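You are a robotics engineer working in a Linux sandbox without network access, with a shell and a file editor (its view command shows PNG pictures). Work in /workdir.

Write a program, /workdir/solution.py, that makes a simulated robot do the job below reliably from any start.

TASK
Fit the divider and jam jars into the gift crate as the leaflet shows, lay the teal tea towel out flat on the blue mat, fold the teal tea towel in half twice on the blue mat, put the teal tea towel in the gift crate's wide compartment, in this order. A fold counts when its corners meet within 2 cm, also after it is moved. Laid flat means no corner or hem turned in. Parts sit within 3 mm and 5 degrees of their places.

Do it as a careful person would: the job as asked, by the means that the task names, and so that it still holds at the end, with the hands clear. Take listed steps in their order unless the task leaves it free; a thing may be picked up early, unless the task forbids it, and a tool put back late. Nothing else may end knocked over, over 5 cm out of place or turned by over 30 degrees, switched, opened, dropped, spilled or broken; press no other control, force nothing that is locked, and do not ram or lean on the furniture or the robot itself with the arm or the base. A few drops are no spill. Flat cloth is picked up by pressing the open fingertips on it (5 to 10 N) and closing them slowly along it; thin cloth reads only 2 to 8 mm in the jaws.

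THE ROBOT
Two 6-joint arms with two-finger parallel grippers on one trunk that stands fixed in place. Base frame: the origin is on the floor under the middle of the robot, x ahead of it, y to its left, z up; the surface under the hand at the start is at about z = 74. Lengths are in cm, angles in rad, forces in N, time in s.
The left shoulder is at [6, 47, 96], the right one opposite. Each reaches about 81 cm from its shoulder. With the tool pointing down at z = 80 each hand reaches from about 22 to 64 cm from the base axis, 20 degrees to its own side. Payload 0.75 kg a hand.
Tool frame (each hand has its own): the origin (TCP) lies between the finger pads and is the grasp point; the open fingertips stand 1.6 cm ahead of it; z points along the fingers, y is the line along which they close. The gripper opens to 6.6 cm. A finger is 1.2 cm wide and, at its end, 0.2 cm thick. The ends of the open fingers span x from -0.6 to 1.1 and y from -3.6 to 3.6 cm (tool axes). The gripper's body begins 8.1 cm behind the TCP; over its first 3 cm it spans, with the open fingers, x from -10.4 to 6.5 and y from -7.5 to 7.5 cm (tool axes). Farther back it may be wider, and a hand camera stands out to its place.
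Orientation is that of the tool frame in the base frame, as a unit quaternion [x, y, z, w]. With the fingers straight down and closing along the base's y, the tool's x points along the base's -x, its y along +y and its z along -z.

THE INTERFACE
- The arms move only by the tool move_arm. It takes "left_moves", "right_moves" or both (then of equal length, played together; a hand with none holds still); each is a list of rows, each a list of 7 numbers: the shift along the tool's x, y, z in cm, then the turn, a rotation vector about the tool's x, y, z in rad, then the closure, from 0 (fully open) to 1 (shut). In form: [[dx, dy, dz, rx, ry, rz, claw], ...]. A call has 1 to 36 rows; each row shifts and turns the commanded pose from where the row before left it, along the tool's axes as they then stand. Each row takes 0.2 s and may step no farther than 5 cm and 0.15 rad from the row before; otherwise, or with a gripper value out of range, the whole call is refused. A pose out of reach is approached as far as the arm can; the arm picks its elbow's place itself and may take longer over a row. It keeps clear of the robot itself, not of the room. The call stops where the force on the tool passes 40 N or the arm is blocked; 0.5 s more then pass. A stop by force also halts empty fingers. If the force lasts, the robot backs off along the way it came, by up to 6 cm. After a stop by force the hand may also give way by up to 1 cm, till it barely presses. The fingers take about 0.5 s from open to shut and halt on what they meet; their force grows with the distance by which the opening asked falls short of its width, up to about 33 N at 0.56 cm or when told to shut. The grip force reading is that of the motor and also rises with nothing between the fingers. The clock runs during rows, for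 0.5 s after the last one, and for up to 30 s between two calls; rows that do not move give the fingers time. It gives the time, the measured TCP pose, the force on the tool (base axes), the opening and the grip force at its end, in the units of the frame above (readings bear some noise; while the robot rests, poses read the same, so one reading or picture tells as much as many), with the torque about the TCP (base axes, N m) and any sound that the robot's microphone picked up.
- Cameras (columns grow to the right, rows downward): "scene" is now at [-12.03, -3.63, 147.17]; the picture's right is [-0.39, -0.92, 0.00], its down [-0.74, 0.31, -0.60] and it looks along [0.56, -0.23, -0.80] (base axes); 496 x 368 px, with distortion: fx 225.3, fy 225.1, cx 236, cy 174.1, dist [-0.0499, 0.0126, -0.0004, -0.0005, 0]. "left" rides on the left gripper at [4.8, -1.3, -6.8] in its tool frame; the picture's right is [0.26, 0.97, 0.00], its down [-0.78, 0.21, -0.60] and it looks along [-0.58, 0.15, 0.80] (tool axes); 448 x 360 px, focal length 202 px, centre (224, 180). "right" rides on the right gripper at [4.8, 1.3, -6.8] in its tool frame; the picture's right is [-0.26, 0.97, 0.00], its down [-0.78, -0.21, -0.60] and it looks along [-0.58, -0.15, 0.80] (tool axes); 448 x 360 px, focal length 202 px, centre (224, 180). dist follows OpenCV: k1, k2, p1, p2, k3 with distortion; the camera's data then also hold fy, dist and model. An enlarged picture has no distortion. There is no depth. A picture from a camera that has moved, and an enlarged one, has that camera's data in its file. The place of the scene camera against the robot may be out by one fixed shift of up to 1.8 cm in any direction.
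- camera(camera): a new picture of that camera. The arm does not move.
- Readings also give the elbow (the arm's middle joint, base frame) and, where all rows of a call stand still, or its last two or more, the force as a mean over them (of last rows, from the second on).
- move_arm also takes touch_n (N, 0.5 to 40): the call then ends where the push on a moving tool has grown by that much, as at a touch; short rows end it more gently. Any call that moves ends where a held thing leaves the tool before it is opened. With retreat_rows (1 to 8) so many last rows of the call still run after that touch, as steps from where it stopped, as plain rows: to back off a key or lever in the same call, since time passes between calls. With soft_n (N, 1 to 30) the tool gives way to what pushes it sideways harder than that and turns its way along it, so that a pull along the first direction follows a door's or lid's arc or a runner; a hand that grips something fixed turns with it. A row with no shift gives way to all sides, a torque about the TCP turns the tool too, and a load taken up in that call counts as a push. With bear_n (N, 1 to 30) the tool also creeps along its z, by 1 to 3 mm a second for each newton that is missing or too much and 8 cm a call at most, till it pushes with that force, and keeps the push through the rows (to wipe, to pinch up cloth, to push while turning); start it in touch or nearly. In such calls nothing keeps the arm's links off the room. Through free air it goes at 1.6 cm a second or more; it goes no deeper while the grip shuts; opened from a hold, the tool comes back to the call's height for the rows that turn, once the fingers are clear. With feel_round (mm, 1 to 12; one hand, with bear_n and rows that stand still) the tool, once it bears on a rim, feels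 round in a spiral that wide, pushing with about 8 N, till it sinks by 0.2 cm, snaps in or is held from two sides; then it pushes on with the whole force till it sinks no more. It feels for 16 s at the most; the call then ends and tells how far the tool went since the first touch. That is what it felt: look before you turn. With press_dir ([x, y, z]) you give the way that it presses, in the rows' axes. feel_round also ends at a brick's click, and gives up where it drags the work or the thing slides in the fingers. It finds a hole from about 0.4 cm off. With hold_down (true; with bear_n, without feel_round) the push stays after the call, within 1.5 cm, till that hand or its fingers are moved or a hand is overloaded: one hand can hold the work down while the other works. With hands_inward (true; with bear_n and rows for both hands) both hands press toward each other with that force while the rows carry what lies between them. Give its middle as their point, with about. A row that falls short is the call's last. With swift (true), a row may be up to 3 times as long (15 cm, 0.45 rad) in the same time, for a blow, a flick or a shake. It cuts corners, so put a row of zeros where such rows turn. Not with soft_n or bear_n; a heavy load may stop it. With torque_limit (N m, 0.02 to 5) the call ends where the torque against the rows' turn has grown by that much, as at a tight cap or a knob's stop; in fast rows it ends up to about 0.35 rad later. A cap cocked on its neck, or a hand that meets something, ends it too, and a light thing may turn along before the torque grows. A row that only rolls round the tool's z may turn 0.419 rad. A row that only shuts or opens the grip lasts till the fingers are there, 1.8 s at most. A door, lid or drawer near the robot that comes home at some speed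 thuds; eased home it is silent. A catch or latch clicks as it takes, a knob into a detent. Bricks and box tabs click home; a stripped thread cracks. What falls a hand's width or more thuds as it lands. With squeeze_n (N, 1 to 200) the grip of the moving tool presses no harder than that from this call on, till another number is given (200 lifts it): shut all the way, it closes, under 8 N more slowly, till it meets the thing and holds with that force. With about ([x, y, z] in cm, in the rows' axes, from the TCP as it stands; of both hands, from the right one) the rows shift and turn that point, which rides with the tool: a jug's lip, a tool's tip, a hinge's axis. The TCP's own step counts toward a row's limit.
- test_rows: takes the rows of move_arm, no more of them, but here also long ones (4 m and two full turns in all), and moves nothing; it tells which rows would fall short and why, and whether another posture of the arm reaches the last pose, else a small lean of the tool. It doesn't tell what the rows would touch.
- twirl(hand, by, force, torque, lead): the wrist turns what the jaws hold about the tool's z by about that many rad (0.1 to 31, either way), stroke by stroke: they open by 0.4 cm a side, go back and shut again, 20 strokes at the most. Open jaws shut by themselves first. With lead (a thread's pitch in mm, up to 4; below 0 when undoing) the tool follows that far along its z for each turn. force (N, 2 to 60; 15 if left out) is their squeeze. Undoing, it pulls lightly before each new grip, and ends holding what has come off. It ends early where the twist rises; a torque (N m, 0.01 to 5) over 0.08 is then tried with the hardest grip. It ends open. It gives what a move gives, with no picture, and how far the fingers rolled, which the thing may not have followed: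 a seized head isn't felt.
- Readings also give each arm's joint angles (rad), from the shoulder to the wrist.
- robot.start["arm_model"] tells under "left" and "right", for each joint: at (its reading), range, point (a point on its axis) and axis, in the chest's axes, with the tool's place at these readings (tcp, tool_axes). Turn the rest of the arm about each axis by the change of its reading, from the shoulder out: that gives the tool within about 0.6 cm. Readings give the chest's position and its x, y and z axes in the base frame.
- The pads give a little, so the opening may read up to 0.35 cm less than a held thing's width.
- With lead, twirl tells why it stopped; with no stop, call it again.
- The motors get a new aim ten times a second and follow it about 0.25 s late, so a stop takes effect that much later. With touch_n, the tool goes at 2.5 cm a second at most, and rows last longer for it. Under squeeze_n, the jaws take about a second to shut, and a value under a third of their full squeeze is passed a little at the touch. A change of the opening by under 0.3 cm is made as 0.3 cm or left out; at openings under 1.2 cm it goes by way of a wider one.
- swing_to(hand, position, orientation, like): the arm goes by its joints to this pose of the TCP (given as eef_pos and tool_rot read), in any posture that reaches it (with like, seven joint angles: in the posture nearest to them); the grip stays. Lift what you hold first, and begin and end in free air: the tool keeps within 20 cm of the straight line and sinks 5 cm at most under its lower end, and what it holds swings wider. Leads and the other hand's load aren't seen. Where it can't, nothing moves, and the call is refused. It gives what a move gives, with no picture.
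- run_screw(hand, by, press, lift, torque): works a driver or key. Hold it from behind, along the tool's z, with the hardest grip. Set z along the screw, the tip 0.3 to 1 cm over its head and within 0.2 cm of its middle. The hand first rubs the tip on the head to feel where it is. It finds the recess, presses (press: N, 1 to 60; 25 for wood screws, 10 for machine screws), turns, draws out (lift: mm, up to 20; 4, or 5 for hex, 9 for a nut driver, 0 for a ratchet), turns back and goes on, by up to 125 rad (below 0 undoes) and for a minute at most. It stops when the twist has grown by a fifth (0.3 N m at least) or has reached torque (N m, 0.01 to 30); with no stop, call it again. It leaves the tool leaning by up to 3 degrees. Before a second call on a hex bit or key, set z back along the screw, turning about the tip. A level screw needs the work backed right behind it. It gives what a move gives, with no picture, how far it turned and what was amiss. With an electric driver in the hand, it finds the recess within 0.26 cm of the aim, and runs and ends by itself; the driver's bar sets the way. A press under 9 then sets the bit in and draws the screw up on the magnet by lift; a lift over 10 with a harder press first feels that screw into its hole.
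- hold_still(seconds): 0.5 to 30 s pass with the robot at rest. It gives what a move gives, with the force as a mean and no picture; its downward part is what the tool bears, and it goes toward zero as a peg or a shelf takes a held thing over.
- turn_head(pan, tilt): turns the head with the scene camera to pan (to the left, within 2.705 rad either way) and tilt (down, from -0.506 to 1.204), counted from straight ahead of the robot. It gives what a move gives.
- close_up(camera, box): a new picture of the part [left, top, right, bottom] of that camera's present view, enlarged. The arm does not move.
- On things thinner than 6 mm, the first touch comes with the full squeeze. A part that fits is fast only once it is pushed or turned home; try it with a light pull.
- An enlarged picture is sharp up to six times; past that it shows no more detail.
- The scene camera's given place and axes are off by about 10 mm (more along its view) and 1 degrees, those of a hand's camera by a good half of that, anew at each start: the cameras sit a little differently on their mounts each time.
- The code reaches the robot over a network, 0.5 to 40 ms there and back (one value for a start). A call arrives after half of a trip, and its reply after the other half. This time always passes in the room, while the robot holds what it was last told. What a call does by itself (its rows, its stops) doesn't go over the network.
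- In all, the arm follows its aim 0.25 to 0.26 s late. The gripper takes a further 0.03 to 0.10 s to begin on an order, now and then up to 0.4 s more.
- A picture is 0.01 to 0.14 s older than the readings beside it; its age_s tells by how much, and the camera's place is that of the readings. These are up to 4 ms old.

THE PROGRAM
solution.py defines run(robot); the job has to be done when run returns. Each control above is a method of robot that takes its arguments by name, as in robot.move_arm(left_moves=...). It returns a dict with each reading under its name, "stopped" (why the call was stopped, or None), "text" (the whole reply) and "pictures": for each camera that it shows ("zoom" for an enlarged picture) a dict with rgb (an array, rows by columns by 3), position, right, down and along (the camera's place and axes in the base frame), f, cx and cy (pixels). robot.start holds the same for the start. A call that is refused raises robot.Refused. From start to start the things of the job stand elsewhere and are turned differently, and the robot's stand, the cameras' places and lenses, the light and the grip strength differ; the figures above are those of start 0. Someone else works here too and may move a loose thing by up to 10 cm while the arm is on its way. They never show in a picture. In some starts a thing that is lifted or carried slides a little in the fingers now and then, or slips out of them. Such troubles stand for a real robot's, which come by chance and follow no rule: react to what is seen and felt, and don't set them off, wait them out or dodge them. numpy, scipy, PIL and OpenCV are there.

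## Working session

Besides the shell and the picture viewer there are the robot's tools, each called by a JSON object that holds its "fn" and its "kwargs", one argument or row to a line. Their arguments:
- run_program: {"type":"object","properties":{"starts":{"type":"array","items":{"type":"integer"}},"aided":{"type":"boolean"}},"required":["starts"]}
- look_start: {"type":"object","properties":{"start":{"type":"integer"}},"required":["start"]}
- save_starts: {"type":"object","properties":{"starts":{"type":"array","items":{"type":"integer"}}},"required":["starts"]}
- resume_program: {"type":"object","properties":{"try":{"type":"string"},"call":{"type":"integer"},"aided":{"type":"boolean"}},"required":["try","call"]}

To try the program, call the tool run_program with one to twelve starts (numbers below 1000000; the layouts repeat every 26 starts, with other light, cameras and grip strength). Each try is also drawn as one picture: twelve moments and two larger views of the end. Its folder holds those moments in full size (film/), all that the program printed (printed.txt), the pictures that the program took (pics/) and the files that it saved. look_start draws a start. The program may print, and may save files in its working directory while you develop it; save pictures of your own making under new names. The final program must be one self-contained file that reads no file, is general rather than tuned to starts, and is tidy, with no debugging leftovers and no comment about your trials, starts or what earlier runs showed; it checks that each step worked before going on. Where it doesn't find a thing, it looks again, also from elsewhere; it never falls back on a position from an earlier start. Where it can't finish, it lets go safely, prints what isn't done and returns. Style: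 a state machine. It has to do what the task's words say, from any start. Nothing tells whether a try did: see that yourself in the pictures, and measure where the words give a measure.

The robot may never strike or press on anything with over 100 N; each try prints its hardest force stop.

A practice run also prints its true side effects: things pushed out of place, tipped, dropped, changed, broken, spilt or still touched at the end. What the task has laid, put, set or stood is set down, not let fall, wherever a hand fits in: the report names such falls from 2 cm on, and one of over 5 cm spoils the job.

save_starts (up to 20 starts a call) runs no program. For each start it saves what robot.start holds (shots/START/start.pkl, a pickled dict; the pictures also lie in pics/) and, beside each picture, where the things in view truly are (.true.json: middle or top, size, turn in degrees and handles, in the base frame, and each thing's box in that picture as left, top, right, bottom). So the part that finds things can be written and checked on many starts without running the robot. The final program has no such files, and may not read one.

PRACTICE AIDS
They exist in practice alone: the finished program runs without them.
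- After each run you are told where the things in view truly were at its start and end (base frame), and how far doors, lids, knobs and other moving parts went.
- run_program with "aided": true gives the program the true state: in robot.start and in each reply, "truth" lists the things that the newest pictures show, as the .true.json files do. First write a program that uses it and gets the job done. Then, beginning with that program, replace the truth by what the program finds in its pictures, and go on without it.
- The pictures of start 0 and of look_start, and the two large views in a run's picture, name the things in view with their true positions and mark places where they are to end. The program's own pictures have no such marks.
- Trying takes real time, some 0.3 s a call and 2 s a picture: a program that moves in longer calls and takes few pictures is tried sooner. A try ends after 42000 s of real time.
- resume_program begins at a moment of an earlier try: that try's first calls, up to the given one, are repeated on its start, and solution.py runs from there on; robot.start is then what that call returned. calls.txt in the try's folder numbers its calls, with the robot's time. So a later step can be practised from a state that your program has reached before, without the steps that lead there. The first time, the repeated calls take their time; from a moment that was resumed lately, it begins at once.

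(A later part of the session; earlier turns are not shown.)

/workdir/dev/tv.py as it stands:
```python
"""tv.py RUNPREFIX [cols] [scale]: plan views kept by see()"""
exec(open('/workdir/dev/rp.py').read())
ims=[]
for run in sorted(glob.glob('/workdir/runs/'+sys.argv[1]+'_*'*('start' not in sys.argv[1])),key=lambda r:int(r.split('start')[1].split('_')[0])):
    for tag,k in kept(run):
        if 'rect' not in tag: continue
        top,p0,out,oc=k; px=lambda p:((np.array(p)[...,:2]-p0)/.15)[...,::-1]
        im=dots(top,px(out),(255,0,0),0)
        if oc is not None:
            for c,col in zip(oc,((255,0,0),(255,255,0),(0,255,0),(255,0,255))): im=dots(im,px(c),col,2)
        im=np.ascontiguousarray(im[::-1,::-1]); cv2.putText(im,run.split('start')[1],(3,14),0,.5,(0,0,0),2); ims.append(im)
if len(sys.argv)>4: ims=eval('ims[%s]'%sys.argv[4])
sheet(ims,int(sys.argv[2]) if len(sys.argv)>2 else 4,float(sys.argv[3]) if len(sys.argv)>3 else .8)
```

```bash
cd /workdir; sed -n 60,230p runs/253_start69/dbg.txt | cut -c1-200; python3 dev/tv.py 253_start69 4 0.7 :12
```

```text
crate 0.91 [ 0.03 -0.06  0.02]
over [-0.03 -0.06  1.72]
jar True
crate 0.94 [ 0.06 -0.04  0.06]
take 4.28 [ 0.07 -0.07 -0.01]
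held [ 0.03  0.04 -0.01] 0.97
held [-0.03  0.06  0.17] 1.00
held [0.1  0.04 0.1 ] 0.93
crate 1.00 [-0.04  0.05 -0.05]
over [ 0.01 -0.04  1.71]
jar True
crate 0.88 [-0.02 -0.01 -0.04]
take 4.28 [ 0.06 -0.17 -0.01]
held [ 0.23  0.12 -0.15] 0.86
held [ 0.25  0.11 -0.15] 0.82
held [ 0.25  0.11 -0.15] 0.82
crate 0.70 [-0.   -0.05 -0.01]
over [-0.05 -0.15  1.66]
jar True
STATE check_crate 200
SNAP 200 call 200
crate 1.00 [-0.   -0.01  0.  ]
STATE check_towel 203
SNAP 203 call 203
T 206 see w 6.6 5.28 top 79.3 open 0.37 [[50.3, -0.6, 74.1], [63.0, 10.9, 74.1], [23.4, 18.5, 74.1], [29.5, 7.2, 74.1]] gaps [12.8]
  rect [43.38 15.03] 3.03 [38.9  15.81] flaw 7.50
  edges [6.4 9.8] [42.3 36.7] 7.5
  view
STATE spread 206
SNAP 206 call 206
  strayed 0.0
pinch left 1.51 [0.06 0.43 0.33] lean 0.00
  hand 
STATE check_towel 214
SNAP 214 call 214
T 217 see w 1.53 5.28 top 79.0 open 0.43 [[50.3, -0.6, 74.1], [63.0, 10.9, 74.1], [23.4, 18.6, 74.1], [31.4, 1.6, 74.1]] gaps []
  rect [42.64 13.69] 3.07 [39.88 18.02] flaw 8.99
  edges [ 6.6 16.4] [42.4 35.5] 9.0
  view
STATE spread 217
SNAP 217 call 217
  test gap 5.0
  strayed 0.0
pinch right 0.23 [ 0.57 -0.26  0.19] lean 0.28
  hand 
pinch left 0.3 [ 0.22 -1.42  0.04] lean 0.42
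  hand 
T 233 hang w 0.2 0.23 top 106.4 open 0.2 box [[27.2, 16.4, 77.4], [23.3, 17.4, 104.3], [21.1, -26.8, 76.6], [25.6, -24.0, 103.3]] [[24.2, 17.2, 103.2], [27.2, 16.4, 77.4], [21.1, -26.8, 76.6], [25.6, 
T 235 laid w 0.2 0.23 top 76.7 open 0.92 [[56.7, 17.2, 74.1], [31.1, 14.7, 74.1], [27.3, -27.0, 74.1], [58.0, -25.2, 74.1]] gaps []
  hand 
  hand 
  hand 
  hand 
STATE check_towel 246
SNAP 246 call 246
T 249 see w 6.04 5.54 top 74.7 open 0.98 [[62.6, 16.7, 74.2], [32.7, 13.4, 74.1], [28.9, -28.1, 74.1], [62.0, -28.6, 74.2]] gaps []
  rect [45.16 -5.99] 1.56 [45.26 33.58] flaw 2.59
  edges [32.7 30. ] [45.3 44.7] 2.6
  view
STATE untuck 249
SNAP 249 call 249
  strayed 0.0
pinch left 1.48 [-0.44  0.1   0.22] lean 0.00
  hand 
T 259 see w 1.48 5.54 top 76.3 open 0.94 [[62.5, 16.7, 74.2], [35.2, 10.6, 74.3], [28.9, -28.1, 74.1], [62.0, -28.6, 74.2]] gaps []
  rect [45.25 -5.99] 1.56 [45.22 33.4 ] flaw 6.05
  edges [32.9 27.9] [45.3 42.1] 6.0
  view
STATE smooth 259
SNAP 259 call 259
  strayed 0.0
pinch left 1.48 [ 0.68 -0.48  0.31] lean 0.00
  hand 
pinch right 1.53 [0.86 1.14 0.09] lean 0.00
  hand 
STATE check_towel 269
SNAP 269 call 269
T 272 see w 1.48 1.53 top 74.8 open 0.99 [[59.2, 18.6, 74.2], [29.7, 13.6, 74.1], [28.7, -29.0, 74.1], [61.9, -26.4, 74.2]] gaps []
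  rect [43.52 -5.19] 1.63 [45.49 33.41] flaw 2.61
  edges [33.1 29.8] [45.  45.6] 2.6
  view
STATE untuck 272
SNAP 272 call 272
  strayed 0.0
pinch left 1.48 [-0.33  0.17  0.25] lean 0.00
  hand 
T 282 see w 1.48 1.53 top 76.2 open 0.94 [[59.2, 18.6, 74.2], [32.9, 10.3, 74.1], [28.7, -29.0, 74.1], [61.9, -26.4, 74.2]] gaps []
  rect [43.53 -5.26] 1.64 [45.33 33.41] flaw 6.90
  edges [32.9 27.4] [45.  42.5] 6.9
  view
STATE smooth 282
SNAP 282 call 282
  strayed 0.0
pinch left 1.48 [ 0.72 -0.57  0.24] lean 0.00
  hand 
pinch right 1.53 [0.29 0.52 0.08] lean 0.00
  hand 
STATE check_towel 292
SNAP 292 call 292
T 295 see w 1.48 1.53 top 74.7 open 0.99 [[55.4, 20.2, 74.2], [26.6, 12.8, 74.1], [28.6, -29.7, 74.1], [61.5, -24.5, 74.2]] gaps []
  rect [41.69 -4.7 ] 1.71 [45.4  33.19] flaw 2.60
  edges [33.1 29.6] [44.9 45.6] 2.6
  view
STATE spread 295
SNAP 295 call 295
  test gap 20.3
  strayed 0.0
pinch right 0.34 [0.53 0.11 0.04] lean 0.02
  hand 
pinch left 0.24 [1.34 0.14 0.04] lean 0.01
  hand 
T 311 hang w 0.24 0.3 top 106.6 open 0.08 box [[22.9, 18.1, 91.4], [22.7, -27.4, 76.0], [24.0, -27.6, 103.1], [24.1, 18.2, 103.5]] [[24.1, 18.2, 103.5], [25.5, 16.2, 78.4], [22.7, -27.4, 76.0], [24.0,
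T 313 laid w 0.24 0.3 top 76.6 open 0.89 [[56.6, 17.7, 74.1], [30.8, 14.5, 74.1], [26.7, -27.6, 74.1], [56.5, -27.8, 74.1]] gaps []
  hand 
  hand 
  hand 
  hand 
STATE check_towel 324
SNAP 324 call 324
T 327 see w 5.96 5.96 top 74.6 open 0.99 [[62.3, 17.3, 74.1], [32.4, 14.2, 74.1], [28.7, -28.1, 74.1], [62.4, -27.6, 74.1]] gaps []
  rect [44.9  -5.12] 1.57 [45.38 33.46] flaw 2.70
  edges [33.5 30.1] [44.8 45.6] 2.7
  view
STATE untuck 327
SNAP 327 call 327
  strayed 0.0
pinch left 1.48 [-0.1   0.27  0.21] lean 0.00
  hand 
T 337 see w 1.48 5.96 top 76.0 open 0.95 [[62.3, 17.3, 74.1], [34.9, 11.4, 74.1], [28.7, -28.1, 74.1], [62.4, -27.6, 74.1]] gaps []
  rect [44.9  -5.21] 1.58 [45.21 33.48] flaw 6.40
  edges [33.5 27.9] [44.6 43. ] 6.4
  view
STATE smooth 337
SNAP 337 call 337
  strayed 0.0
pinch left 1.48 [ 0.57 -0.53  0.3 ] lean 0.00
  hand 
pinch right 1.5 [0.23 0.58 0.08] lean 0.00
  hand 
STATE check_towel 347
SNAP 347 call 347
T 350 see w 1.48 1.5 top 74.7 open 0.99 [[58.4, 19.4, 74.1], [29.1, 13.9, 74.1], [28.5, -28.7, 74.1], [61.9, -25.9, 74.1]] gaps []
  rect [43.03 -4.54] 1.65 [45.46 33.35] flaw 2.63
  edges [33.4 29.7] [45.2 45.7] 2.6
  view
STATE untuck 350
SNAP 350 call 350
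  strayed 0.0
pinch left 1.48 [ 0.24 -0.53  0.28] lean 0.00
  hand 
T 360 see w 1.48 1.5 top 76.3 open 0.93 [[58.3, 19.4, 74.1], [31.3, 10.9, 74.1], [28.5, -28.7, 74.1], [61.9, -25.9, 74.1]] gaps []
  rect [43.03 -4.64] 1.65 [45.25 33.36] flaw 7.02
  edges [33.4 27.5] [45.2 41.7] 7.0
  view
STATE smooth 360
SNAP 360 call 360
  strayed 0.0
pinch left 1.48 [ 0.72 -0.41  0.23] lean 0.00
  hand 
pinch right 1.5 [0.19 0.62 0.1 ] lean 0.00
  hand 
STATE check_towel 370
SNAP 370 call 370
T 373 see w 1.48 1.5 top 74.9 open 0.99 [[55.5, 20.5, 74.1], [25.0, 14.1, 74.1], [28.2, -29.3, 74.1], [61.3, -24.5, 74.1]] gaps []
  rect [41.51 -4.24] 1.7 [45.36 33.2 ] flaw 1.83
  edges [33.3 30.9] [45.2 45. ] 1.8
  view
STATE spread 373
SNAP 373 call 373
  test gap 20.6
  strayed 0.0
```

```bash
cd /workdir; cat src/70_folder.py
```

```text
# ---------------------------------------------------------------- handling the towel

EMPTY, FOUR_LAYERS = 0.07, 0.395
EASY_REACH, FAR_REACH = 54.5, 63.0
LANDING = ((-1.5, 4.5), (0.5, 2.6), (0.4, 1.6), (0, 0.5))
STROKE_ROLL = 0.02
INSET, OVERHANG, WIPE_LAG = 6.0, 2.4, 1.0
RIGHTWARD = np.array([0.0, -1.0])
SCOOP = ((1.3, 0.2, 0.25, 6), (3, 2, 0.6, 6), (3.2, 0.4, 0.7, 5.5), (3, 0.3, 0.8, 4.5))


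def lean_of(pose):
    return float(np.arccos(np.clip(-pose.R[2, 2], -1, 1)))


def holds_cloth(arm):
    return arm.claw > 0.99 and arm.width > EMPTY


def lowest_edge(pose):
    """Where along the tool's x the fingertips bear on the mat."""
    return float(np.interp(pose.R[2, 0], [-0.06, 0.06], [1.1, -0.6]))


def routes_of(stops):
    """Turns a series of {arm: pose} into {arm: poses}."""
    stops = list(stops)
    return {arm: [stop[arm] for stop in stops] for arm in stops[0]}


class CornerGrip:
    """A way to pinch a corner. The outer fingertip starts at `start` from its tip and sweeps along `inward`, which
    is a mix of the corner's two edges."""

    def __init__(self, arm, corner, mix, side):
        self.arm, self.tip, self.inward = arm, corner.p, unit(mix @ corner.sides)
        self.start, self.bite = (1.7 - 0.7 * np.array(mix)) @ corner.sides, 4.0 if all(mix) else 4.5
        self.yaw = heading(self.inward) + side * np.pi / 2
        self.cost = None

    def spot(self, tip, spin):
        return tip + rot_z(spin)[:2, :2] @ (self.start + self.bite * self.inward)


class Folder(Packer):
    """Spreads and folds the towel. Heights are those of the fingertips over the mat."""

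    def __init__(self, robot):
        super().__init__(robot)
        self.cloth = self.fetched = None

    # -- looking

    def survey_towel(self):
        self.park()
        centre, half = np.array([47.0, -5.0]), np.array([30.0, 60.0])
        self.cloth = self.search(lambda view: find_cloth(view, self.mat, centre, half), centre, half)
        if self.cloth is None:
            raise Retry("the towel is not in view")
        self.sight_cloth(*self.cloth.surroundings())
        return self.cloth

    def sight_cloth(self, centre, half):
        cloth = find_cloth(self.survey(centre, half), self.mat, centre, half)
        if cloth is None:
            raise Retry("the towel is not where it was")
        self.cloth = cloth

    def teal_on_mat(self, points):
        """Which points of a raster on the mat show teal."""
        low, high = points.min(axis=(0, 1)), points.max(axis=(0, 1))
        return teal_at(self.survey((low + high) / 2, np.maximum((high - low) / 2, 12)), at(points, CLOTH_Z))

    def table_edge(self, x):
        """The y at which the table ends to the left of the mat: there the picture falls off to the darker floor."""
        centre, half = (x, self.mat[1] + MAT_HALF[1] + 20), (8, 14)
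        view, points = self.survey(centre, half), plan_points(centre, half, 0.1)
        red = np.median(view.sample(view.rgb[..., 0], view.project(at(points, TABLE_Z))), axis=0)
        return points[0, ndimage.gaussian_filter1d(red, 2, order=1).argmin(), 1]

    def check_unmoved(self):
        outside = ndimage.distance_transform_edt(~self.cloth.mask & ~self.cloth.teal) * Cloth.PITCH > 0.8
        strayed = np.sum(opened(self.teal_on_mat(self.cloth.points), 2) & outside) * Cloth.PITCH ** 2
        dbg('  strayed %.1f' % strayed)  # DBG
        if strayed > 8:
            raise Retry("the towel is not where it was")

    # -- poses

    def tool(self, arm, xy, height, yaw, lean=(0.0, 0.0), level=False):
        """The pose that has the fingertips at this place, pitched about the closing line if something is in its way."""
        for pitch in sorted(np.linspace(-0.25, 0.25, 11), key=abs):
            pose = arm.reach(at(xy, CLOTH_Z + height), yaw, lean + pitch * along(yaw), level, 0.08 if height < 1 else 0.03)
            if pose and self.is_clear(pose):
                return pose.raised(-lowest_edge(pose) * pose.R[2, 0])
        raise Retry("the towel is out of reach")

    def blade(self, arm, xy, height, inward, roll, width):
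        """The pose, rolled back from `inward`, that has the lower fingertip at this place."""
        tip = at(xy, CLOTH_Z + height) + at(inward * np.cos(roll), np.sin(roll)) * width / 2
        yaw = heading(across(inward) * np.sign(across(inward)[0]))
        for lean in np.arange(0, 0.5, 0.02):
            R = turn(np.cross(at(inward, 0), UP) * roll) @ pointing_down(yaw, lean * along(yaw))
            pose = Pose(tip - FINGERTIP * R[:, 2], R)
            if arm.margin(pose) > 0.04 and arm.inverse(pose)[2] > 0.9 and self.is_clear(pose):
                return pose.raised(-lowest_edge(pose) * R[2, 0])
        raise Retry("the towel is out of reach")

    def held_corner(self, grip, tip, height, spin):
        """The tool's pose with the pinched corner's tip over `tip`, turned by `spin` from how it lay."""
        return self.tool(grip.arm, grip.spot(tip, spin), height, grip.yaw + spin, level=height < 3)

    def room_to_crate(self, points):
        return np.max(np.abs(self.crate.inv()(at(points, TABLE_Z))[:, :2]) - CRATE_HALF, axis=1).min()

    def corner_grips(self, arm, corner, stops, mixes):
        """The grips that can pinch the corner and take it through the stops (tip, height, spin), the best first."""
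        stops, options = [(corner.p, 0, 0), *stops], []
        for (rank, mix), side in itertools.product(enumerate(mixes), (-1, 1)):
            grip = CornerGrip(arm, corner, mix, side)
            try:
                first = self.held_corner(grip, *stops[0])
                grip.start = grip.start - 0.6 * lowest_edge(first) * first.R[:2, 0]
                poses = [self.held_corner(grip, *stop) for stop in stops]
            except Retry:
                continue
            rolls = np.array([arm.inverse(pose)[5] for pose in poses])
            fingers = corner.p + grip.start + np.outer(np.arange(-1.5, grip.bite + 2), grip.inward)
            if (lean_of(poses[0]) < 0.6 and np.all(np.abs(np.diff(rolls + [spin for *_, spin in stops])) < np.pi)
                    and self.room_to_crate(fingers) > 1.5):
                grip.cost = 0.4 * rank + lean_of(poses[0]) + 0.5 * lean_of(poses[-1]) + 0.01 * np.abs(rolls).max()
                options.append(grip)
        return sorted(options, key=lambda grip: grip.cost)

    # -- gripping

    def stroke(self, stops, openings, force, leave=1.5 * UP):
        """Presses the fingertips on the cloth and takes them through the stops ({arm: pose}) and their openings."""
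        first, rows, wait = stops[0], {}, 7
        self.move({arm: [pose.raised(9), pose.raised(3)] for arm, pose in first.items()}, opening=openings[0])
        if not any(map(holds_cloth, self.arms)):
            self.check_unmoved()
        self.move({arm: [pose.raised(0.9)] for arm, pose in first.items()}, step=1.0)
        for arm, poses in routes_of([first] * wait + stops).items():
            lead = first[arm].R.T @ arm.command.R
            rows[arm] = arm.rows([Pose(arm.command.p + pose.p - first[arm].p, pose.R @ lead) for pose in poses],
                                 map(claw_for, [openings[0]] * wait + list(openings)))
        self.send(rows, bear_n=force, press_dir=np.mean([arm.command.R.T @ -UP for arm in rows], axis=0).tolist())
        for arm, pose in stops[-1].items():
            dbg('pinch', arm.side, arm.width, arm.pose.p - pose.p, 'lean %.2f' % lean_of(first[arm]))  # DBG
            self.jump(arm, pose.shifted(leave))
            dbg_hand(self, arm)  # DBG

    def wipe(self, pulls, count=14):
        """Slides the cloth over the mat under the fingertips; `pulls` is {arm: (spot, shift)}."""

        def route(arm, spot, shift):
            return first_that_works(lambda yaw: [self.tool(arm, xy, 0, yaw, level=True) for xy in np.linspace(spot, spot + shift, count)],
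                                    heading(spot - arm.shoulder[:2]) + np.array([0, 2.7, -2.7]))

        routes = [route(arm, *pull) for arm, pull in pulls.items()]
        self.stroke([dict(zip(pulls, poses)) for poses in zip(*routes)], [1.5] * count, 3)

    def close_on(self, poses_at, opening, force):
        """Shuts the fingers slowly along the cloth; poses_at gives {arm: pose} for an opening."""
        openings = opening * np.r_[np.linspace(1, 0, 15), 0, 0]
        self.stroke([poses_at(width) for width in openings], openings, force)

    def pinch(self, grip):
        """The inner fingertip stays put, a hair higher than the outer one, which sweeps the corner toward it."""
        meeting = self.held_corner(grip, grip.tip, 0, 0)

        def poses_at(width):
            roll = 0.05 / max(width, 1.5)
            R = turn(np.cross(at(grip.inward, 0), UP) * roll) @ meeting.R
            return {grip.arm: Pose(meeting(FINGERTIP * UP) + at(-grip.inward, roll) * width / 2 - FINGERTIP * R[:, 2], R)}

        self.close_on(poses_at, grip.bite, 5)
        return grip.arm.width > EMPTY

    def pinch_corner(self, grip):
        """A pinch that misses may shift the corner, so it is looked for again before a wider one."""
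        for grip.bite in grip.bite + np.array([0, 1.5, 0.7]):
            if self.pinch(grip):
                break
            self.park(grip.arm)
            self.sight_cloth(*self.cloth.surroundings())
            grip.tip = self.cloth.corner_near(grip.tip).p
        self.check_cloth(grip.arm)

    def pin(self, arm, spot, away):
        """Holds the cloth down with the shut fingers, the hand leaning back toward `away` and its own shoulder."""
        leans = [-0.8 * unit(away + share * unit(arm.shoulder[:2] - spot)) for share in (0, 0.5, 1, 2, 10)]
        axes = [pointing_down(heading(across(lean) * np.sign(across(lean)[0])), lean) for lean in leans]
        for spot in spot + np.outer(np.arange(0, 7), away):
            pose = max((Pose(at(spot, CLOTH_Z) - FINGERTIP * R[:, 2], R) for R in axes), key=lambda p: min(arm.margin(p), 0.3))
            if arm.margin(pose) > 0.02:
                break
        else:
            raise Retry("the towel is out of reach")
        self.go(arm, pose.shifted(at(8 * away, 9)), pose.raised(3), opening=0)
        self.go(arm, pose.raised(1.2), step=0.6)
        self.press(arm, 3, np.zeros((8, 3)), [0] * 8, hold_down=True)
        dbg('pinch pin', arm.tip - at(spot, TABLE_Z), 'margin %.2f' % arm.margin(pose))  # DBG

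    def unpin(self, arm, away):
        self.go(arm, arm.pose.raised(3), arm.pose.shifted(at(15 * away, 12)), step=1.5, free=False)
        self.jump(arm, arm.pose)
        self.park(arm)

    def glide(self, arm, pose, *keys):
        """Takes the hand evenly through pose(*key) for these keys, whose last number is the fingers' opening."""
        keys = [*np.concatenate([np.linspace(a, b, 7)[1:] for a, b in zip(keys, keys[1:])]), keys[-1]]
        self.send({arm: arm.rows(arm.commands([pose(*key) for key in keys]), [claw_for(key[-1]) for key in keys])})

    def take_hems(self, arm, helper, near, far, inward, thinnest):
        """Scoops the lower finger under all layers of the folded towel's end, next to the crease at the corner `far`,
        where they stand highest, slides it toward the free corners and shuts. The helper pins the towel meanwhile.
        If what the fingers hold is too thin for four layers, they draw out again."""
        nearward, aside = unit(near - far), dist(near, far) - INSET

        def pose(aside, depth, height, roll, width):
            return self.blade(arm, far + depth * inward + aside * nearward, height, inward, roll, width)

        scoop, ready, shut = [(1.5, *key) for key in SCOOP], (aside, 3.7, 0.3, 0.8, 4.5), (aside, 3.7, 0.6, 0.8, 0)
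        self.stroke([{arm: pose(1.5, depth, 0, 0.25, 6)} for depth in np.linspace(-1.2, 1, 9)], [6] * 9, 2, at(0.3 * inward, 0.2))
        self.glide(arm, pose, *scoop)
        dbg_hand(self, arm, 'scooped')  # DBG
        self.pin(helper, far + 8.5 * inward + 2.5 * nearward, inward)
        self.glide(arm, pose, *np.linspace(scoop[-1], (aside, *SCOOP[-1]), 3), ready)
        self.glide(arm, pose, ready, shut)
        dbg('pinch', arm.width, arm.tip); dbg_hand(self, arm, 'shut'); dbg_towel(self, 'held', False)  # DBG
        if arm.width < thinnest:
            self.glide(arm, pose, shut, ready, (aside, -2, 0.3, 0.8, 4.5), (aside, -3, 6, 0.6, 4.5))
        self.unpin(helper, inward)
        self.check_cloth(arm)

    def check_cloth(self, *arms):
        if not all(map(holds_cloth, arms)):
            raise Retry("the towel is not in the fingers")

    def draw(self, routes, step):
        """Moves the hands that hold the towel."""
        self.move(routes, step=step)
        self.check_cloth(*routes)

    def lift_end(self, arm, poses, corner, outward):
        """Lifts the gripped end of the folded towel; if a layer of its free corner stays on the mat, it is laid back."""
        start = arm.pose
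        self.draw({arm: poses}, 1.5)
        patch = corner + plan_points((1.8, 2.5), (1, 1.5), 0.2) @ [-outward, along(0)]
        share = self.teal_on_mat(patch).mean()
        dbg('  behind %.2f' % share); dbg_towel(self, 'lifted', False); dbg_hand(self, arm)  # DBG
        if share > 0.08:
            self.draw({arm: [*poses[-2::-1], start]}, 1.0)
            self.slip_off([arm], outward, 5.5)
            raise Retry("the fingers missed a layer of the towel")

    def settle(self):
        """Lets the hanging cloth stop swinging."""
        self.note(self.robot.hold_still(seconds=1.5))
        dbg_towel(self, 'hang')  # DBG

    def slip_off(self, arms, way, length=4.0):
        """Opens the fingers with the lower one staying put, and draws that one out from under the cloth."""
        shares, rows = np.linspace(0, 1, 6)[1:], {}
        for arm in arms:
            lift = arm.command.R[:, 1] * np.sign(arm.command.R[:, 1] @ at(-way, 1))
            rows[arm] = arm.rows([arm.command.shifted(1.25 * lift * t) for t in shares], map(claw_for, 2.5 * shares))
        self.send(rows)
        path = [at(out * way, up) for out, up in ((length - 1.5, 0.8), (length, 3), (length, 8))]
        self.move({arm: [arm.within_reach(arm.pose.shifted(shift)) for shift in path] for arm in arms}, step=1.0)

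    def smooth_out(self, *grips):
        """Opens the fingers on the mat so that the outer ones stroke the pinched pleats flat and draw the hem taut."""
        shares = np.r_[np.zeros(6), np.linspace(0, 1, 13)[1:], 1]
        middle, rows = np.mean([grip.arm.tip for grip in grips], axis=0), {}
        for grip in grips:
            arm, opening = grip.arm, min(FULL_OPENING, grip.bite + 1.5)
            outward = -along(heading(grip.inward) + arm.yaw - grip.yaw)
            stroke = at(outward * (opening / 2 + 0.5) + 0.02 * (arm.tip - middle)[:2], 0)
            tilted = Pose(arm.command.p, turn(np.cross(UP, at(outward, 0)) * STROKE_ROLL) @ arm.command.R)
            rows[arm] = arm.rows([tilted.shifted(stroke * t) for t in shares], map(claw_for, opening * shares))
        self.send(rows, bear_n=4)
< truncated lines 287-311 >
    def draw_nearer(self, arm, corner):
        """Wipes the cloth next to a corner that is out of reach toward the shoulder."""
        spots = self.cloth.points[ndimage.distance_transform_edt(self.cloth.mask) * Cloth.PITCH > 2]
        beyond = np.maximum(np.linalg.norm(spots - arm.shoulder[:2], axis=1) - FAR_REACH, 0)
        spot = spots[np.argmin(np.linalg.norm(spots - corner.p, axis=1) + 10 * beyond)]
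        self.wipe({arm: (spot, unit(arm.shoulder[:2] - spot) * min(8, dist(corner.p, arm.shoulder[:2]) + 2 - FAR_REACH))})

    def lay_plans(self, first, second, place, way):
        """Grips and stops for lifting the towel by two corners and laying it down along x (`way` is 1) or back."""
        drop, start = TOWEL[1] - 5, np.clip(place[0] - way * TOWEL[1] / 2, 27, 57)
        end = place[0] + TOWEL[1] / 2 - 1.5 if way > 0 else min(place[0] - TOWEL[1] / 2 + 1.5, start - 29.5)
        chord, options = heading(second.p - first.p), []
        for corner, side in ((first, -1), (second, 1)):
            spin = wrap(way * np.pi / 2 - chord) + wrap(chord + np.pi / 2 + side * np.pi / 4 - heading(corner.inward))
            y = place[1] + way * side * (TOWEL[0] / 2 + 0.2)
            lift = [(corner.p + t * ((start, y) - corner.p), height, t * spin)
                    for t, height in ((0.05, 8), (0.5, 22), (1, drop + 3))]
            lay = [((x, y), height, spin) for x, height in (
                (start, drop + 1.5), (start + way * 10, drop - 3), (end - way * 11, drop / 2),
                *((end + way * x, height) for x, height in LANDING))]
            grips = self.corner_grips(self.left if way * side > 0 else self.right, corner, lift + lay,
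                                      [(0, 1)[::side], (1, 1)])
            options.append([(grip, lift, lay) for grip in grips])
        return sorted(itertools.product(*options), key=lambda plan: sum(grip.cost for grip, _, _ in plan))

    def has_room(self, plan):
        """Whether the grippers' bodies stay well apart while they pinch their corners."""
        first, second = (self.held_corner(grip, grip.tip, 0, 0)(np.r_[HAND_BODY, HAND_BODY - 6 * UP]) for grip, _, _ in plan)
        dbg('  test gap %.1f' % np.linalg.norm(first[:, None] - second, axis=-1).min())  # DBG
        return np.linalg.norm(first[:, None] - second, axis=-1).min() > 4.5

    def lay_out(self, plan):
        for grip, _, _ in plan:
            self.pinch_corner(grip)
        self.draw({grip.arm: [self.held_corner(grip, *stop) for stop in lift] for grip, lift, _ in plan}, 2.5)
        self.settle()
        self.draw({grip.arm: [self.held_corner(grip, *stop) for stop in lay] for grip, _, lay in plan}, 1.5)
        dbg_towel(self, 'laid'); [dbg_hand(self, grip.arm) for grip, _, _ in plan]  # DBG
        self.smooth_out(*(grip for grip, _, _ in plan))

    def free_place(self):
        """Where the towel's middle is to lie, its long side along y: on the mat and clear of the crate."""
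        corners = QUADRANTS * CRATE_HALF
        rim = self.crate(at(np.linspace(corners, np.roll(corners, 1, axis=0), 30).reshape(-1, 2), 0))
        x = min(45.0, self.mat[0] + 3)
        edge = rim[np.abs(rim[:, 0] - x) < TOWEL[1] / 2 + 2, 1].max(initial=-np.inf)
        tightest = edge + 0.8 + TOWEL[0] / 2
        return np.array([x, max(np.clip(max(-2, tightest + 1.2), self.mat[1] - 2.5, self.mat[1] + 2.5), tightest)])

    def corner_pairs(self):
        """Pairs of corners that seem to share a long edge, the likeliest first; the cloth lies to the left of it."""
        corners, pairs = self.cloth.corners(), []
        for first, second in itertools.permutations(corners, 2):
            run = {c: (c.index - first.index) % len(self.cloth.outline) * Cloth.STEP for c in corners}
            skipped = max([c.score for c in corners if 0 < run[c] < run[second]], default=0)
            score = (first.score + second.score + 0.1 * (first.hems[1] == second.hems[0]) - max(skipped - 0.4, 0)
                     - 0.03 * max(0, 30 - run[second], run[second] - 49) - 0.012 * max(0, 42 - run[second]))
            if not 30 < run[second] < min(35, 1.12 * dist(first.p, second.p)):
                pairs.append((score + 0.4 * (self.fetched is not None and dist(first.p, self.fetched) < 3), first, second))
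        return sorted(pairs, key=lambda pair: -pair[0])

    def spread_further(self):
        """Lays the towel out by two corners, or first brings one of them within reach or away from the other."""
        pairs, self.fetched = self.corner_pairs()[:4], None
        for _, first, second in pairs:
            way = 1 if along(heading(second.p - first.p) - 0.9)[0] > 0 else -1
            shoulder, x = self.right.shoulder[:2], np.clip(first.p[0] + 1, 31, 37)
            if way > 0 and first.p[0] < 50 and dist(first.p, shoulder) > EASY_REACH + 3:
                return self.slide_corner(self.left, first, np.array([x, shoulder[1] + np.sqrt(EASY_REACH ** 2 - (x - shoulder[0]) ** 2)]))
            plans = self.lay_plans(first, second, self.free_place(), way)
            for plan in filter(self.has_room, plans):
                return self.lay_out(plan)
            if plans and dist(first.p, second.p) < 28:
                return self.slide_corner(plans[0][0][0].arm, first, np.array([max(30, first.p[0] - 4), first.p[1] - 6 * way]))
            if not plans and way > 0 and dist(second.p, self.left.shoulder[:2]) > FAR_REACH:
                return self.draw_nearer(self.left, second)
        raise Retry("no two corners of the towel are within reach")

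    def lying(self):
        """The cloth's middle, the way along it to the right, and its size."""
        pose, size = self.cloth.rectangle()
        return pose.p[:2], along(pose.yaw) * -np.sign(np.sin(pose.yaw)), size

    def pull_taut(self):
        """Wipes the corners of the worse long edge apart and outward, which unrolls its hem and flattens humps."""
        middle, way = self.cloth.rectangle(TOWEL)[0].p[:2], self.lying()[1]
        axes = np.array([way, across(way)])

        def flaw(side):
            edge = middle + np.linspace((-1, side), (1, side), 40) * TOWEL / 2 @ axes
            return np.linalg.norm(edge[:, None] - self.cloth.outline, axis=-1).min(axis=1).max()

        side, pulls = max((-1, 1), key=flaw), {}
        for arm, end, corner in zip(self.arms, (-1, 1), self.cloth.quad(way)[:, (side + 1) // 2]):
            outward = axes * [[end], [side]]
            lack = np.maximum(TOWEL / 2 - outward @ (corner - middle), 0)
            pulls[arm] = corner - (2.2, 1.2) @ outward, (lack + (1.1, 0.5)) @ outward
        self.wipe(pulls)

    def unroll_corner(self):
        """Wipes the cloth inward from a corner that is tucked under, so that it rolls out."""
        crease, inward, width = self.cloth.dog_ears()[0]
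        self.wipe({self.left if inward[1] < 0 else self.right: (crease + (3 + width / 2) * inward, 0.85 * width * inward)}, 20)

    # -- folding

    def fold_lengthwise(self):
        """Lifts the towel by the middles of its short edges, so that it hangs doubled, and lays it down hems first."""
        left, right = self.cloth.quad(self.lying()[1]).mean(axis=1)
        middle, way = (left + right) / 2, unit(right - left)

        def plan(option):
            flip, y = option

            def hands(middle, height, way=(0.0, -1.0), trail=0.0, stretch=0.15):
                half = np.multiply(way, dist(left, right) / 2 - 1.6 + stretch)
                return {arm: self.tool(arm, middle + side * half, height, heading(way) + yaw, -trail * across(way), True)
                        for arm, side, yaw in zip(self.arms, (-1, 1), (0, flip))}

            return hands(middle, 0, way, stretch=0), [hands(middle, 7, way), hands(middle, 17.5, way), hands((24, y), 17.5)], [
                hands((x, y), height, trail=trail) for x, height, trail in (
                    (24, 15.5, 0), (32.5, 12.5, 0.05), (38.75, 6.5, 0.3), (43, 2.5, 0.5), (45, 0.8, 0.5))]

        gather, lift, lay = first_that_works(plan, list(itertools.product((np.pi, 0), self.free_place()[1] + np.arange(6))))
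        self.close_on(lambda _: gather, 5, 6)
        self.check_cloth(*self.arms)
        self.draw(routes_of(lift), 2.5)
        self.settle()
        self.draw(routes_of(lay), 1.5)
        dbg_towel(self, 'down')  # DBG
        self.slip_off(self.arms, along(0))

    def overhang(self, edge):
        """Slides the strip to the left till its end juts over the table's edge; the hand ends beyond that."""
        middle, way, size = self.lying()
        arm, end = self.left, self.cloth.quad(way)[0].mean(axis=0)
        shift = np.array([0, edge + OVERHANG + WIPE_LAG - end[1]])
        self.wipe({arm: (end + (OVERHANG + 2.5) * way, shift)}, 27)
        self.go(arm, arm.pose.raised(6), self.blade(arm, (end[0], edge + 8), 5, RIGHTWARD, 1.2, 4), opening=4)
        self.sight_cloth(middle + shift, size[::-1] / 2 + 6)
        dbg_towel(self, 'over', False); dbg_cloth(self); dbg('  edge', round(edge, 2), self.mat, self.cloth.quad(self.lying()[1]).ravel())  # DBG

    def take_overhang(self, x, edge, jut):
        """Takes the jutting end by its faces. The lower finger rises under the drooping hem and goes outward with it;
        if the hem curls up in the grip, it tries again from farther out."""
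        arm, under = self.left, (0.7, -3, 4.5)

        def pose(out, height, width):
            return self.blade(arm, (x, edge + out), height, RIGHTWARD, 1.2, width)

        for out in max(0.9, jut - 1.35) + np.array([0, 0.3, 0.6]):
            self.go(arm, pose(7, 2, 4.5), pose(5, *under[1:]), pose(*under), step=1.0, opening=4.5)
            self.glide(arm, pose, under, (out, -0.4, 3), (out, -0.1, 0))
            dbg('pinch', arm.width, arm.tip, 'jut %.1f' % jut); dbg_hand(self, arm, 'shut'); dbg_towel(self, 'held', False)  # DBG
            if EMPTY < arm.width < 0.6:
                return
            self.glide(arm, pose, (out, -0.1, 0), (out, -2, 4.5), (6, -2, 4.5))
        raise Retry("the towel's end is not in the fingers")

    def fold_crosswise(self):
        """Rolls the strip's left end over onto its right one."""
        arm, height, (middle, _, size) = self.left, 5.0, self.lying()
        edge = self.table_edge(middle[0])
        self.overhang(edge)
        way = self.lying()[1]
        corner = self.cloth.quad(way)[1, 0]
        corner = corner + self.cloth.reach_along(corner + np.outer(np.arange(1, 5, 0.5), across(way)), way) * way
        near, corner[0] = self.cloth.near_side(edge - 2), self.cloth.near_side(corner[1] + 4)
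        self.take_overhang(near + INSET, edge, corner[1] + size[0] - edge)
        start = arm.tip[:2]
        inset, bite = start[0] - near, size[0] - (corner - start) @ way
        end = corner + (inset + 0.1) * across(way) - (bite + 1.0) * way
        dbg('  near %.2f' % near, corner)  # DBG
        self.draw({arm: [self.blade(arm, start, 1, way, 0.8, 0), self.tool(arm, start + way, 2, heading(across(way)))]}, 1.5)
        dbg_hand(self, arm); dbg_towel(self, 'dragged', False); dbg('  inset %.1f lip %.1f' % (inset, bite), way)  # DBG

        def roll_to(stops, step):
            self.draw({arm: [self.tool(arm, xy, z, heading(across(way)), -trail * way) for xy, z, trail in stops]}, step)

        roll_to([(start + 1.5 * way, 0.7 * height, 0.2), (start + 5 * way, height, 0.5), (start + 15 * way, height, 0.5),
                 (end - 10 * way, height, 0.4), (end - 2 * way, height, 0.3)], 1.5)
        for _ in range(4):
            self.sight_cloth(corner + inset * across(way), (14, 14))
            crept = self.cloth.reach_along(corner + np.outer(np.arange(1, 5, 0.5), across(way)), way) * way
            corner, end = corner + crept, end + crept
            dbg_towel(self, 'rolled', False); dbg_cloth(self); dbg('  crept', crept, corner)  # DBG
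            if (end - arm.tip[:2]) @ way < 1.3:
                break
            roll_to([(end - 0.8 * way, height, 0.3)], 1.0)
        roll_to([(end, 1.2, 0.3)], 1.0)
        dbg_towel(self, 'down'); dbg_hand(self, arm)  # DBG
        self.slip_off([arm], way)

    # -- stowing

    def too_far_left(self):
        """By how much the folded towel juts over the mat's left edge or lies beyond the right hand's reach."""
        y = self.cloth.outline[:, 1]
        return max(y.max() - self.mat[1] - MAT_HALF[1], y.min() + 2)

    def slide_right(self):
        way = self.lying()[1]
        spot = self.cloth.quad(way)[1].mean(axis=0) - 4.5 * way
        self.wipe({self.left: (spot, (self.too_far_left() + 1.5 + WIPE_LAG) * RIGHTWARD)}, 20)

    def stow_plan(self, offset):
        """Tool poses that lay the hanging towel along the wide compartment, and the way they lead. The towel's middle
        hangs `offset` cm toward the tool's yaw from the fingers."""
        arm, plans = self.right, []
        for side, facing in itertools.product((-1, 1), repeat=2):
            way = side * self.crate.R[:2, 1]
            try:
                poses = [self.tool(arm, self.crate([WIDE_X - facing * offset, side * y, 0]), CRATE_FLOOR + height,
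                                   heading(facing * self.crate.R[:2, 0]), -trail * way) for y, height, trail in (
                    (-14, 30, 0), (-14, 23, 0), (-11, 19, 0), (-9, 17, 0), (-2, 9.5, 0.1), (5, 3, 0.2), (7, 1.2, 0.2))]
            except Retry:
                continue
            plans.append((abs(arm.inverse(poses[0])[5]) + 2 * (side == facing), poses, way))
        if not plans:
            raise Retry("the wide compartment is out of reach")
        return min(plans, key=lambda plan: plan[0])[1:]

    def stow(self, thinnest):
        arm, way = self.right, self.lying()[1]
        near, far = self.cloth.quad(way)[1]
        (hang, *lay), onward = self.stow_plan(dist(near, far) / 2 - INSET - 0.7)
        self.take_hems(arm, self.left, near, far, -way, thinnest)
        lift = [self.tool(arm, arm.tip[:2] - back * way, height, heading(across(way)))
                for back, height in ((0.5, 3.5), (4, 5.5), (6, 12), (10, 22), (10, 30))]
        self.lift_end(arm, lift[:2], near, way)
        self.draw({arm: [*lift[2:], hang]}, 1.5)
        self.settle()
        self.draw({arm: lay}, 1.2)
        dbg_towel(self, 'down'); dbg_hand(self, arm)  # DBG
        self.slip_off([arm], onward)

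    def shows_stowed_towel(self, view):
        """Whether the towel lies smooth in the wide compartment, with nothing of it over the rim."""
        pitch = 0.2
        points = plan_points((WIDE_X, 0), WIDE_HALF + 6, pitch)
        outside = np.any(np.abs(points - (WIDE_X, 0)) > WIDE_HALF + 0.6, axis=-1)
        on_floor, on_rim = (teal_at(view, self.crate(at(points, z))) for z in (CRATE_FLOOR + 0.5, CRATE_RIM))
        dbg('stowed? %.0f %.1f %.3f' % (on_floor.sum() * 0.04, opened(on_rim & outside, 1).sum() * 0.04, rumpled_share(on_floor, pitch)))  # DBG
        return (on_floor.sum() * pitch ** 2 > 110 and opened(on_rim & outside, 1).sum() * pitch ** 2 < 4
                and rumpled_share(on_floor, pitch) < 0.07)
```

```bash
cd /workdir; cat src/90_main.py
```

```text
# ---------------------------------------------------------------- the job

STEPS = ("fit the divider", "fit the jars", "lay the towel out flat", "fold the towel", "fold the towel again",
         "put the towel in the crate")

# state: (how often it may be entered, the state that follows when it runs into trouble)
STATES = {"set_up": (3, "set_up"),
          "leaflet": (3, "leaflet"),
          "check_crate": (36, "check_crate"),
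          "place_divider": (8, "check_crate"),
          "check_divider": (16, "check_crate"),
          "stand_divider": (6, "check_crate"),
          "place_jars": (12, "check_crate"),
          "check_strays": (16, "check_crate"),
          "drag_jar": (6, "check_crate"),
          "stand_jar": (8, "check_crate"),
          "check_towel": (45, "check_towel"),
          "spread": (9, "check_towel"),
          "untuck": (18, "check_towel"),
          "smooth": (27, "check_towel"),
          "first_fold": (3, "check_towel"),
          "second_fold": (4, "check_towel"),
          "slide_back": (4, "check_towel"),
          "put_away": (5, "check_towel"),
          "check_packed": (3, "check_packed")}


class Job(Folder):
    """The state machine. The checking states look at what has been done so far and name the step that is due."""

    def __init__(self, robot):
        super().__init__(robot)
        self.visits, self.done, self.smoothings, self.divider_seated = dict.fromkeys(STATES, 0), 0, 0, False

    def may_enter(self, state):
        return self.visits[state] < STATES[state][0]

    def due(self, done, state):
        self.done = done
        return state

    def set_up(self):
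        self.park(opening=FULL_OPENING)
        self.aim_head((-0.05, -0.15, 0.05)[self.visits["set_up"] - 1])
        for arm in self.arms:
            self.calibrate(arm)
            self.park(arm)
        self.recentre()
        return "leaflet"

    def leaflet(self):
        self.read_plan()
        return "check_crate"

    def check_crate(self):
        self.survey_crate()
        self.divider_fitted = self.divider_seated and in_slots(self.divider)
        if not self.divider_fitted:
            return self.due(0, "place_divider" if self.divider and not self.visits["place_divider"] else "check_divider")
        self.strays = [colour for colour in self.plan if colour in self.strays or colour not in self.lids]
        if self.strays or self.loose_jars():
            return self.due(1, "check_strays" if self.strays else "place_jars")
        return self.due(2, "check_towel")

    def place_divider(self):
        self.fit_divider()
        self.divider_seated = True
        return "check_crate"

    def check_divider(self):
        self.sight_divider()
        self.divider_seated = in_slots(self.divider)
        if self.divider_seated:
            return "check_crate"
        leans, crowded = self.divider.tilt > 0.25, self.room_beside_divider(0) < 4.6
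        return "stand_divider" if self.divider.tilt < 1 and (leans or crowded) else "place_divider"

    def stand_divider(self):
        self.right_divider()
        return "check_crate"

    def place_jars(self):
        for colour in self.loose_jars():
            if colour not in self.strays:
                self.strays.append(colour)
                self.fit_jar(colour)
                self.strays.remove(colour)
        return "check_crate"

    def check_strays(self):
        """A stray is a jar that is missing or gave trouble. One that lies on the floor waits for the standing ones."""
        for colour in self.strays:
            self.sight_jar(colour)
        self.strays = sorted((c for c in self.strays if not stands(self.lids[c])), key=lambda c: -self.lids[c].p[2])
        if not self.strays:
            return "place_jars"
        lid = self.lids[self.strays[0]]
        if lies_on_floor(lid) and len(self.loose_jars()) > len(self.strays):
            return "place_jars"
        return "drag_jar" if lies_on_floor(lid) and np.linalg.norm(way_off_walls(lid)) > 1.3 else "stand_jar"

    def drag_jar(self):
        self.drag_off_walls(self.strays[0])
        return "check_crate"

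    def stand_jar(self):
        self.stand_up(self.strays[0])
        return "check_crate"

    def check_towel(self):
        cloth = self.survey_towel()
        if self.done >= 4 and cloth.is_folded(2):
            return self.due(5, "slide_back" if self.too_far_left() > 0 else "put_away")
        if self.done >= 3 and cloth.is_folded(1):
            return self.due(4, "second_fold")
        tucked = bool(cloth.dog_ears())
        if cloth.is_flat(short=0.8 + 0.25 * self.smoothings, uneven=1.2 + 0.15 * self.smoothings) and not tucked:
            return self.due(3, "first_fold")
        if cloth.is_flat(short=4.5, uneven=4.5) and self.smoothings < 3 - tucked:
            return self.due(2, "untuck" if tucked else "smooth")
        return self.due(2, "spread")

    def spread(self):
        self.smoothings = 0
        self.spread_further()
        return "check_towel"

    def untuck(self):
        self.unroll_corner()
        self.survey_towel()
        return "smooth"

    def smooth(self):
        self.smoothings += 1
        self.pull_taut()
        return "check_towel"

    def first_fold(self):
        self.fold_lengthwise()
        return "check_towel"

    def second_fold(self):
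        self.fold_crosswise()
        return "check_towel"

    def slide_back(self):
        self.slide_right()
        return "check_towel"

    def put_away(self):
        self.survey_crate()
        self.stow(thinnest=FOUR_LAYERS - 0.02 * self.visits["put_away"])
        return "check_packed"

    def check_packed(self):
        self.park()
        self.survey_crate()
        stowed = self.search(self.shows_stowed_towel, self.crate.p[:2], (20, 20), (TABLE_Z, TABLE_Z + LID_TOP))
        dbg_crate(self)  # DBG
        return self.due(1 if self.loose_jars() else 6 if stowed else 5, None)

    def let_go_safely(self):
        if self.held:
            self.put_back()
        elif self.done >= 2:
            self.put_cloth_down()

    def insist(self, action):
        for _ in range(3):
            try:
                return action()
            except (Retry, self.robot.Refused) as trouble:
                print(trouble)

    def work(self):
        state, troubles = "set_up", 0
        state = getattr(self, 'first_state', state)  # DBG
        while state and self.may_enter(state) and troubles < 5:
            dbg_state(self, state)  # DBG
            if state == getattr(self, 'until', 0): return  # DBG
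            self.visits[state] += 1
            try:
                state, troubles = getattr(self, state)(), 0
            except (Retry, self.robot.Refused) as trouble:
                print(f"{state}: {trouble}")
                dbg('RETRY', state, trouble)  # DBG
                if getattr(self, 'once', 0): return  # DBG
                self.insist(self.let_go_safely)
                state, troubles = STATES[state][1], troubles + 1
        self.insist(lambda: self.park(opening=FULL_OPENING))
        print("Not done: " + ", ".join(STEPS[self.done:]) if self.done < len(STEPS) else "Done.")


def run(robot):
    Job(robot).work()
```

View /workdir/tmp/m.png

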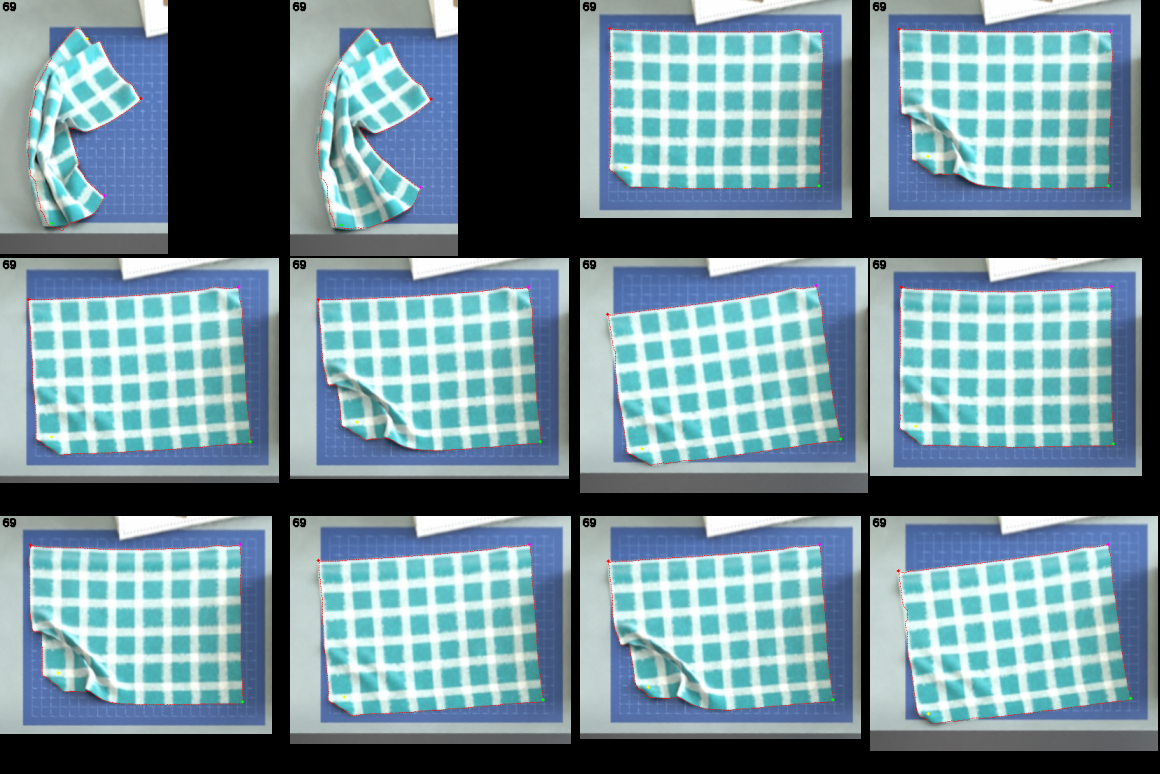

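```bash
cd /workdir; sed -n 285,313p src/70_folder.py; cat dev/of2.py | head -60; cat tmp/run; ls shots | head -40 | tr '\n' ' '
```

```text
            rows[arm] = arm.rows([tilted.shifted(stroke * t) for t in shares], map(claw_for, opening * shares))
        self.send(rows, bear_n=4)
        for arm in rows:
            self.jump(arm, arm.pose.raised(4))
            dbg_hand(self, arm)  # DBG

    def put_cloth_down(self):
        """Lowers whatever cloth the hands still hold onto the mat, and opens them."""
        arms, place = list(filter(holds_cloth, self.arms)), self.free_place()
        if arms:
            spots = {arm: np.clip(arm.tip[:2], place - (13, 15), place + (0, 22)) for arm in arms}
            self.move({arm: [arm.reach(at(xy, z), arm.yaw) or arm.pose for z in (arm.tip[2] + 1, CLOTH_Z + 1.2)]
                       for arm, xy in spots.items()}, step=1.5, free=False)
            self.grip(arms, 4, count=5)

    # -- spreading

    def slide_corner(self, arm, corner, goal):
        """Wipes a corner over the mat under the fingertips, which leaves no crease in it."""
        spin = wrap(heading(corner.p - goal) - heading(corner.inward))
        stops = [(corner.p + t * (goal - corner.p), 0, spin * t) for t in np.linspace(0, 1, 27)]
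        grips = self.corner_grips(arm, corner, stops, [(1, 1)])
        if not grips:
            raise Retry("the towel is out of reach")
        grip, grip.bite, self.fetched = grips[0], 1.5, goal
        self.stroke([{arm: self.held_corner(grip, *stop)} for stop in stops], [1.5] * len(stops), 4)
        self.go(arm, arm.pose.raised(4))

    def draw_nearer(self, arm, corner):
exec(open('/workdir/dev/rp.py').read()); exec(open('/workdir/dev/off.py').read())
def view_at(run,tag,n):
    g=load(run,tag); r=Replay('/workdir/runs/'+run); r.n=n-1; p=getattr(r,r.L[n][0])()['pictures']; return g,View(list(p.values())[0],g.scene.pose)
249_start62 256 269 g.until='slide_back'
0 1 10 1000 104 11 12 13 14 15 16 17 18 19 2 20 2001 209 21 22 23 24 25 26 27 28 29 3 30 3002 31 314 4 4003 419 5 50004 524 6 60005 
```

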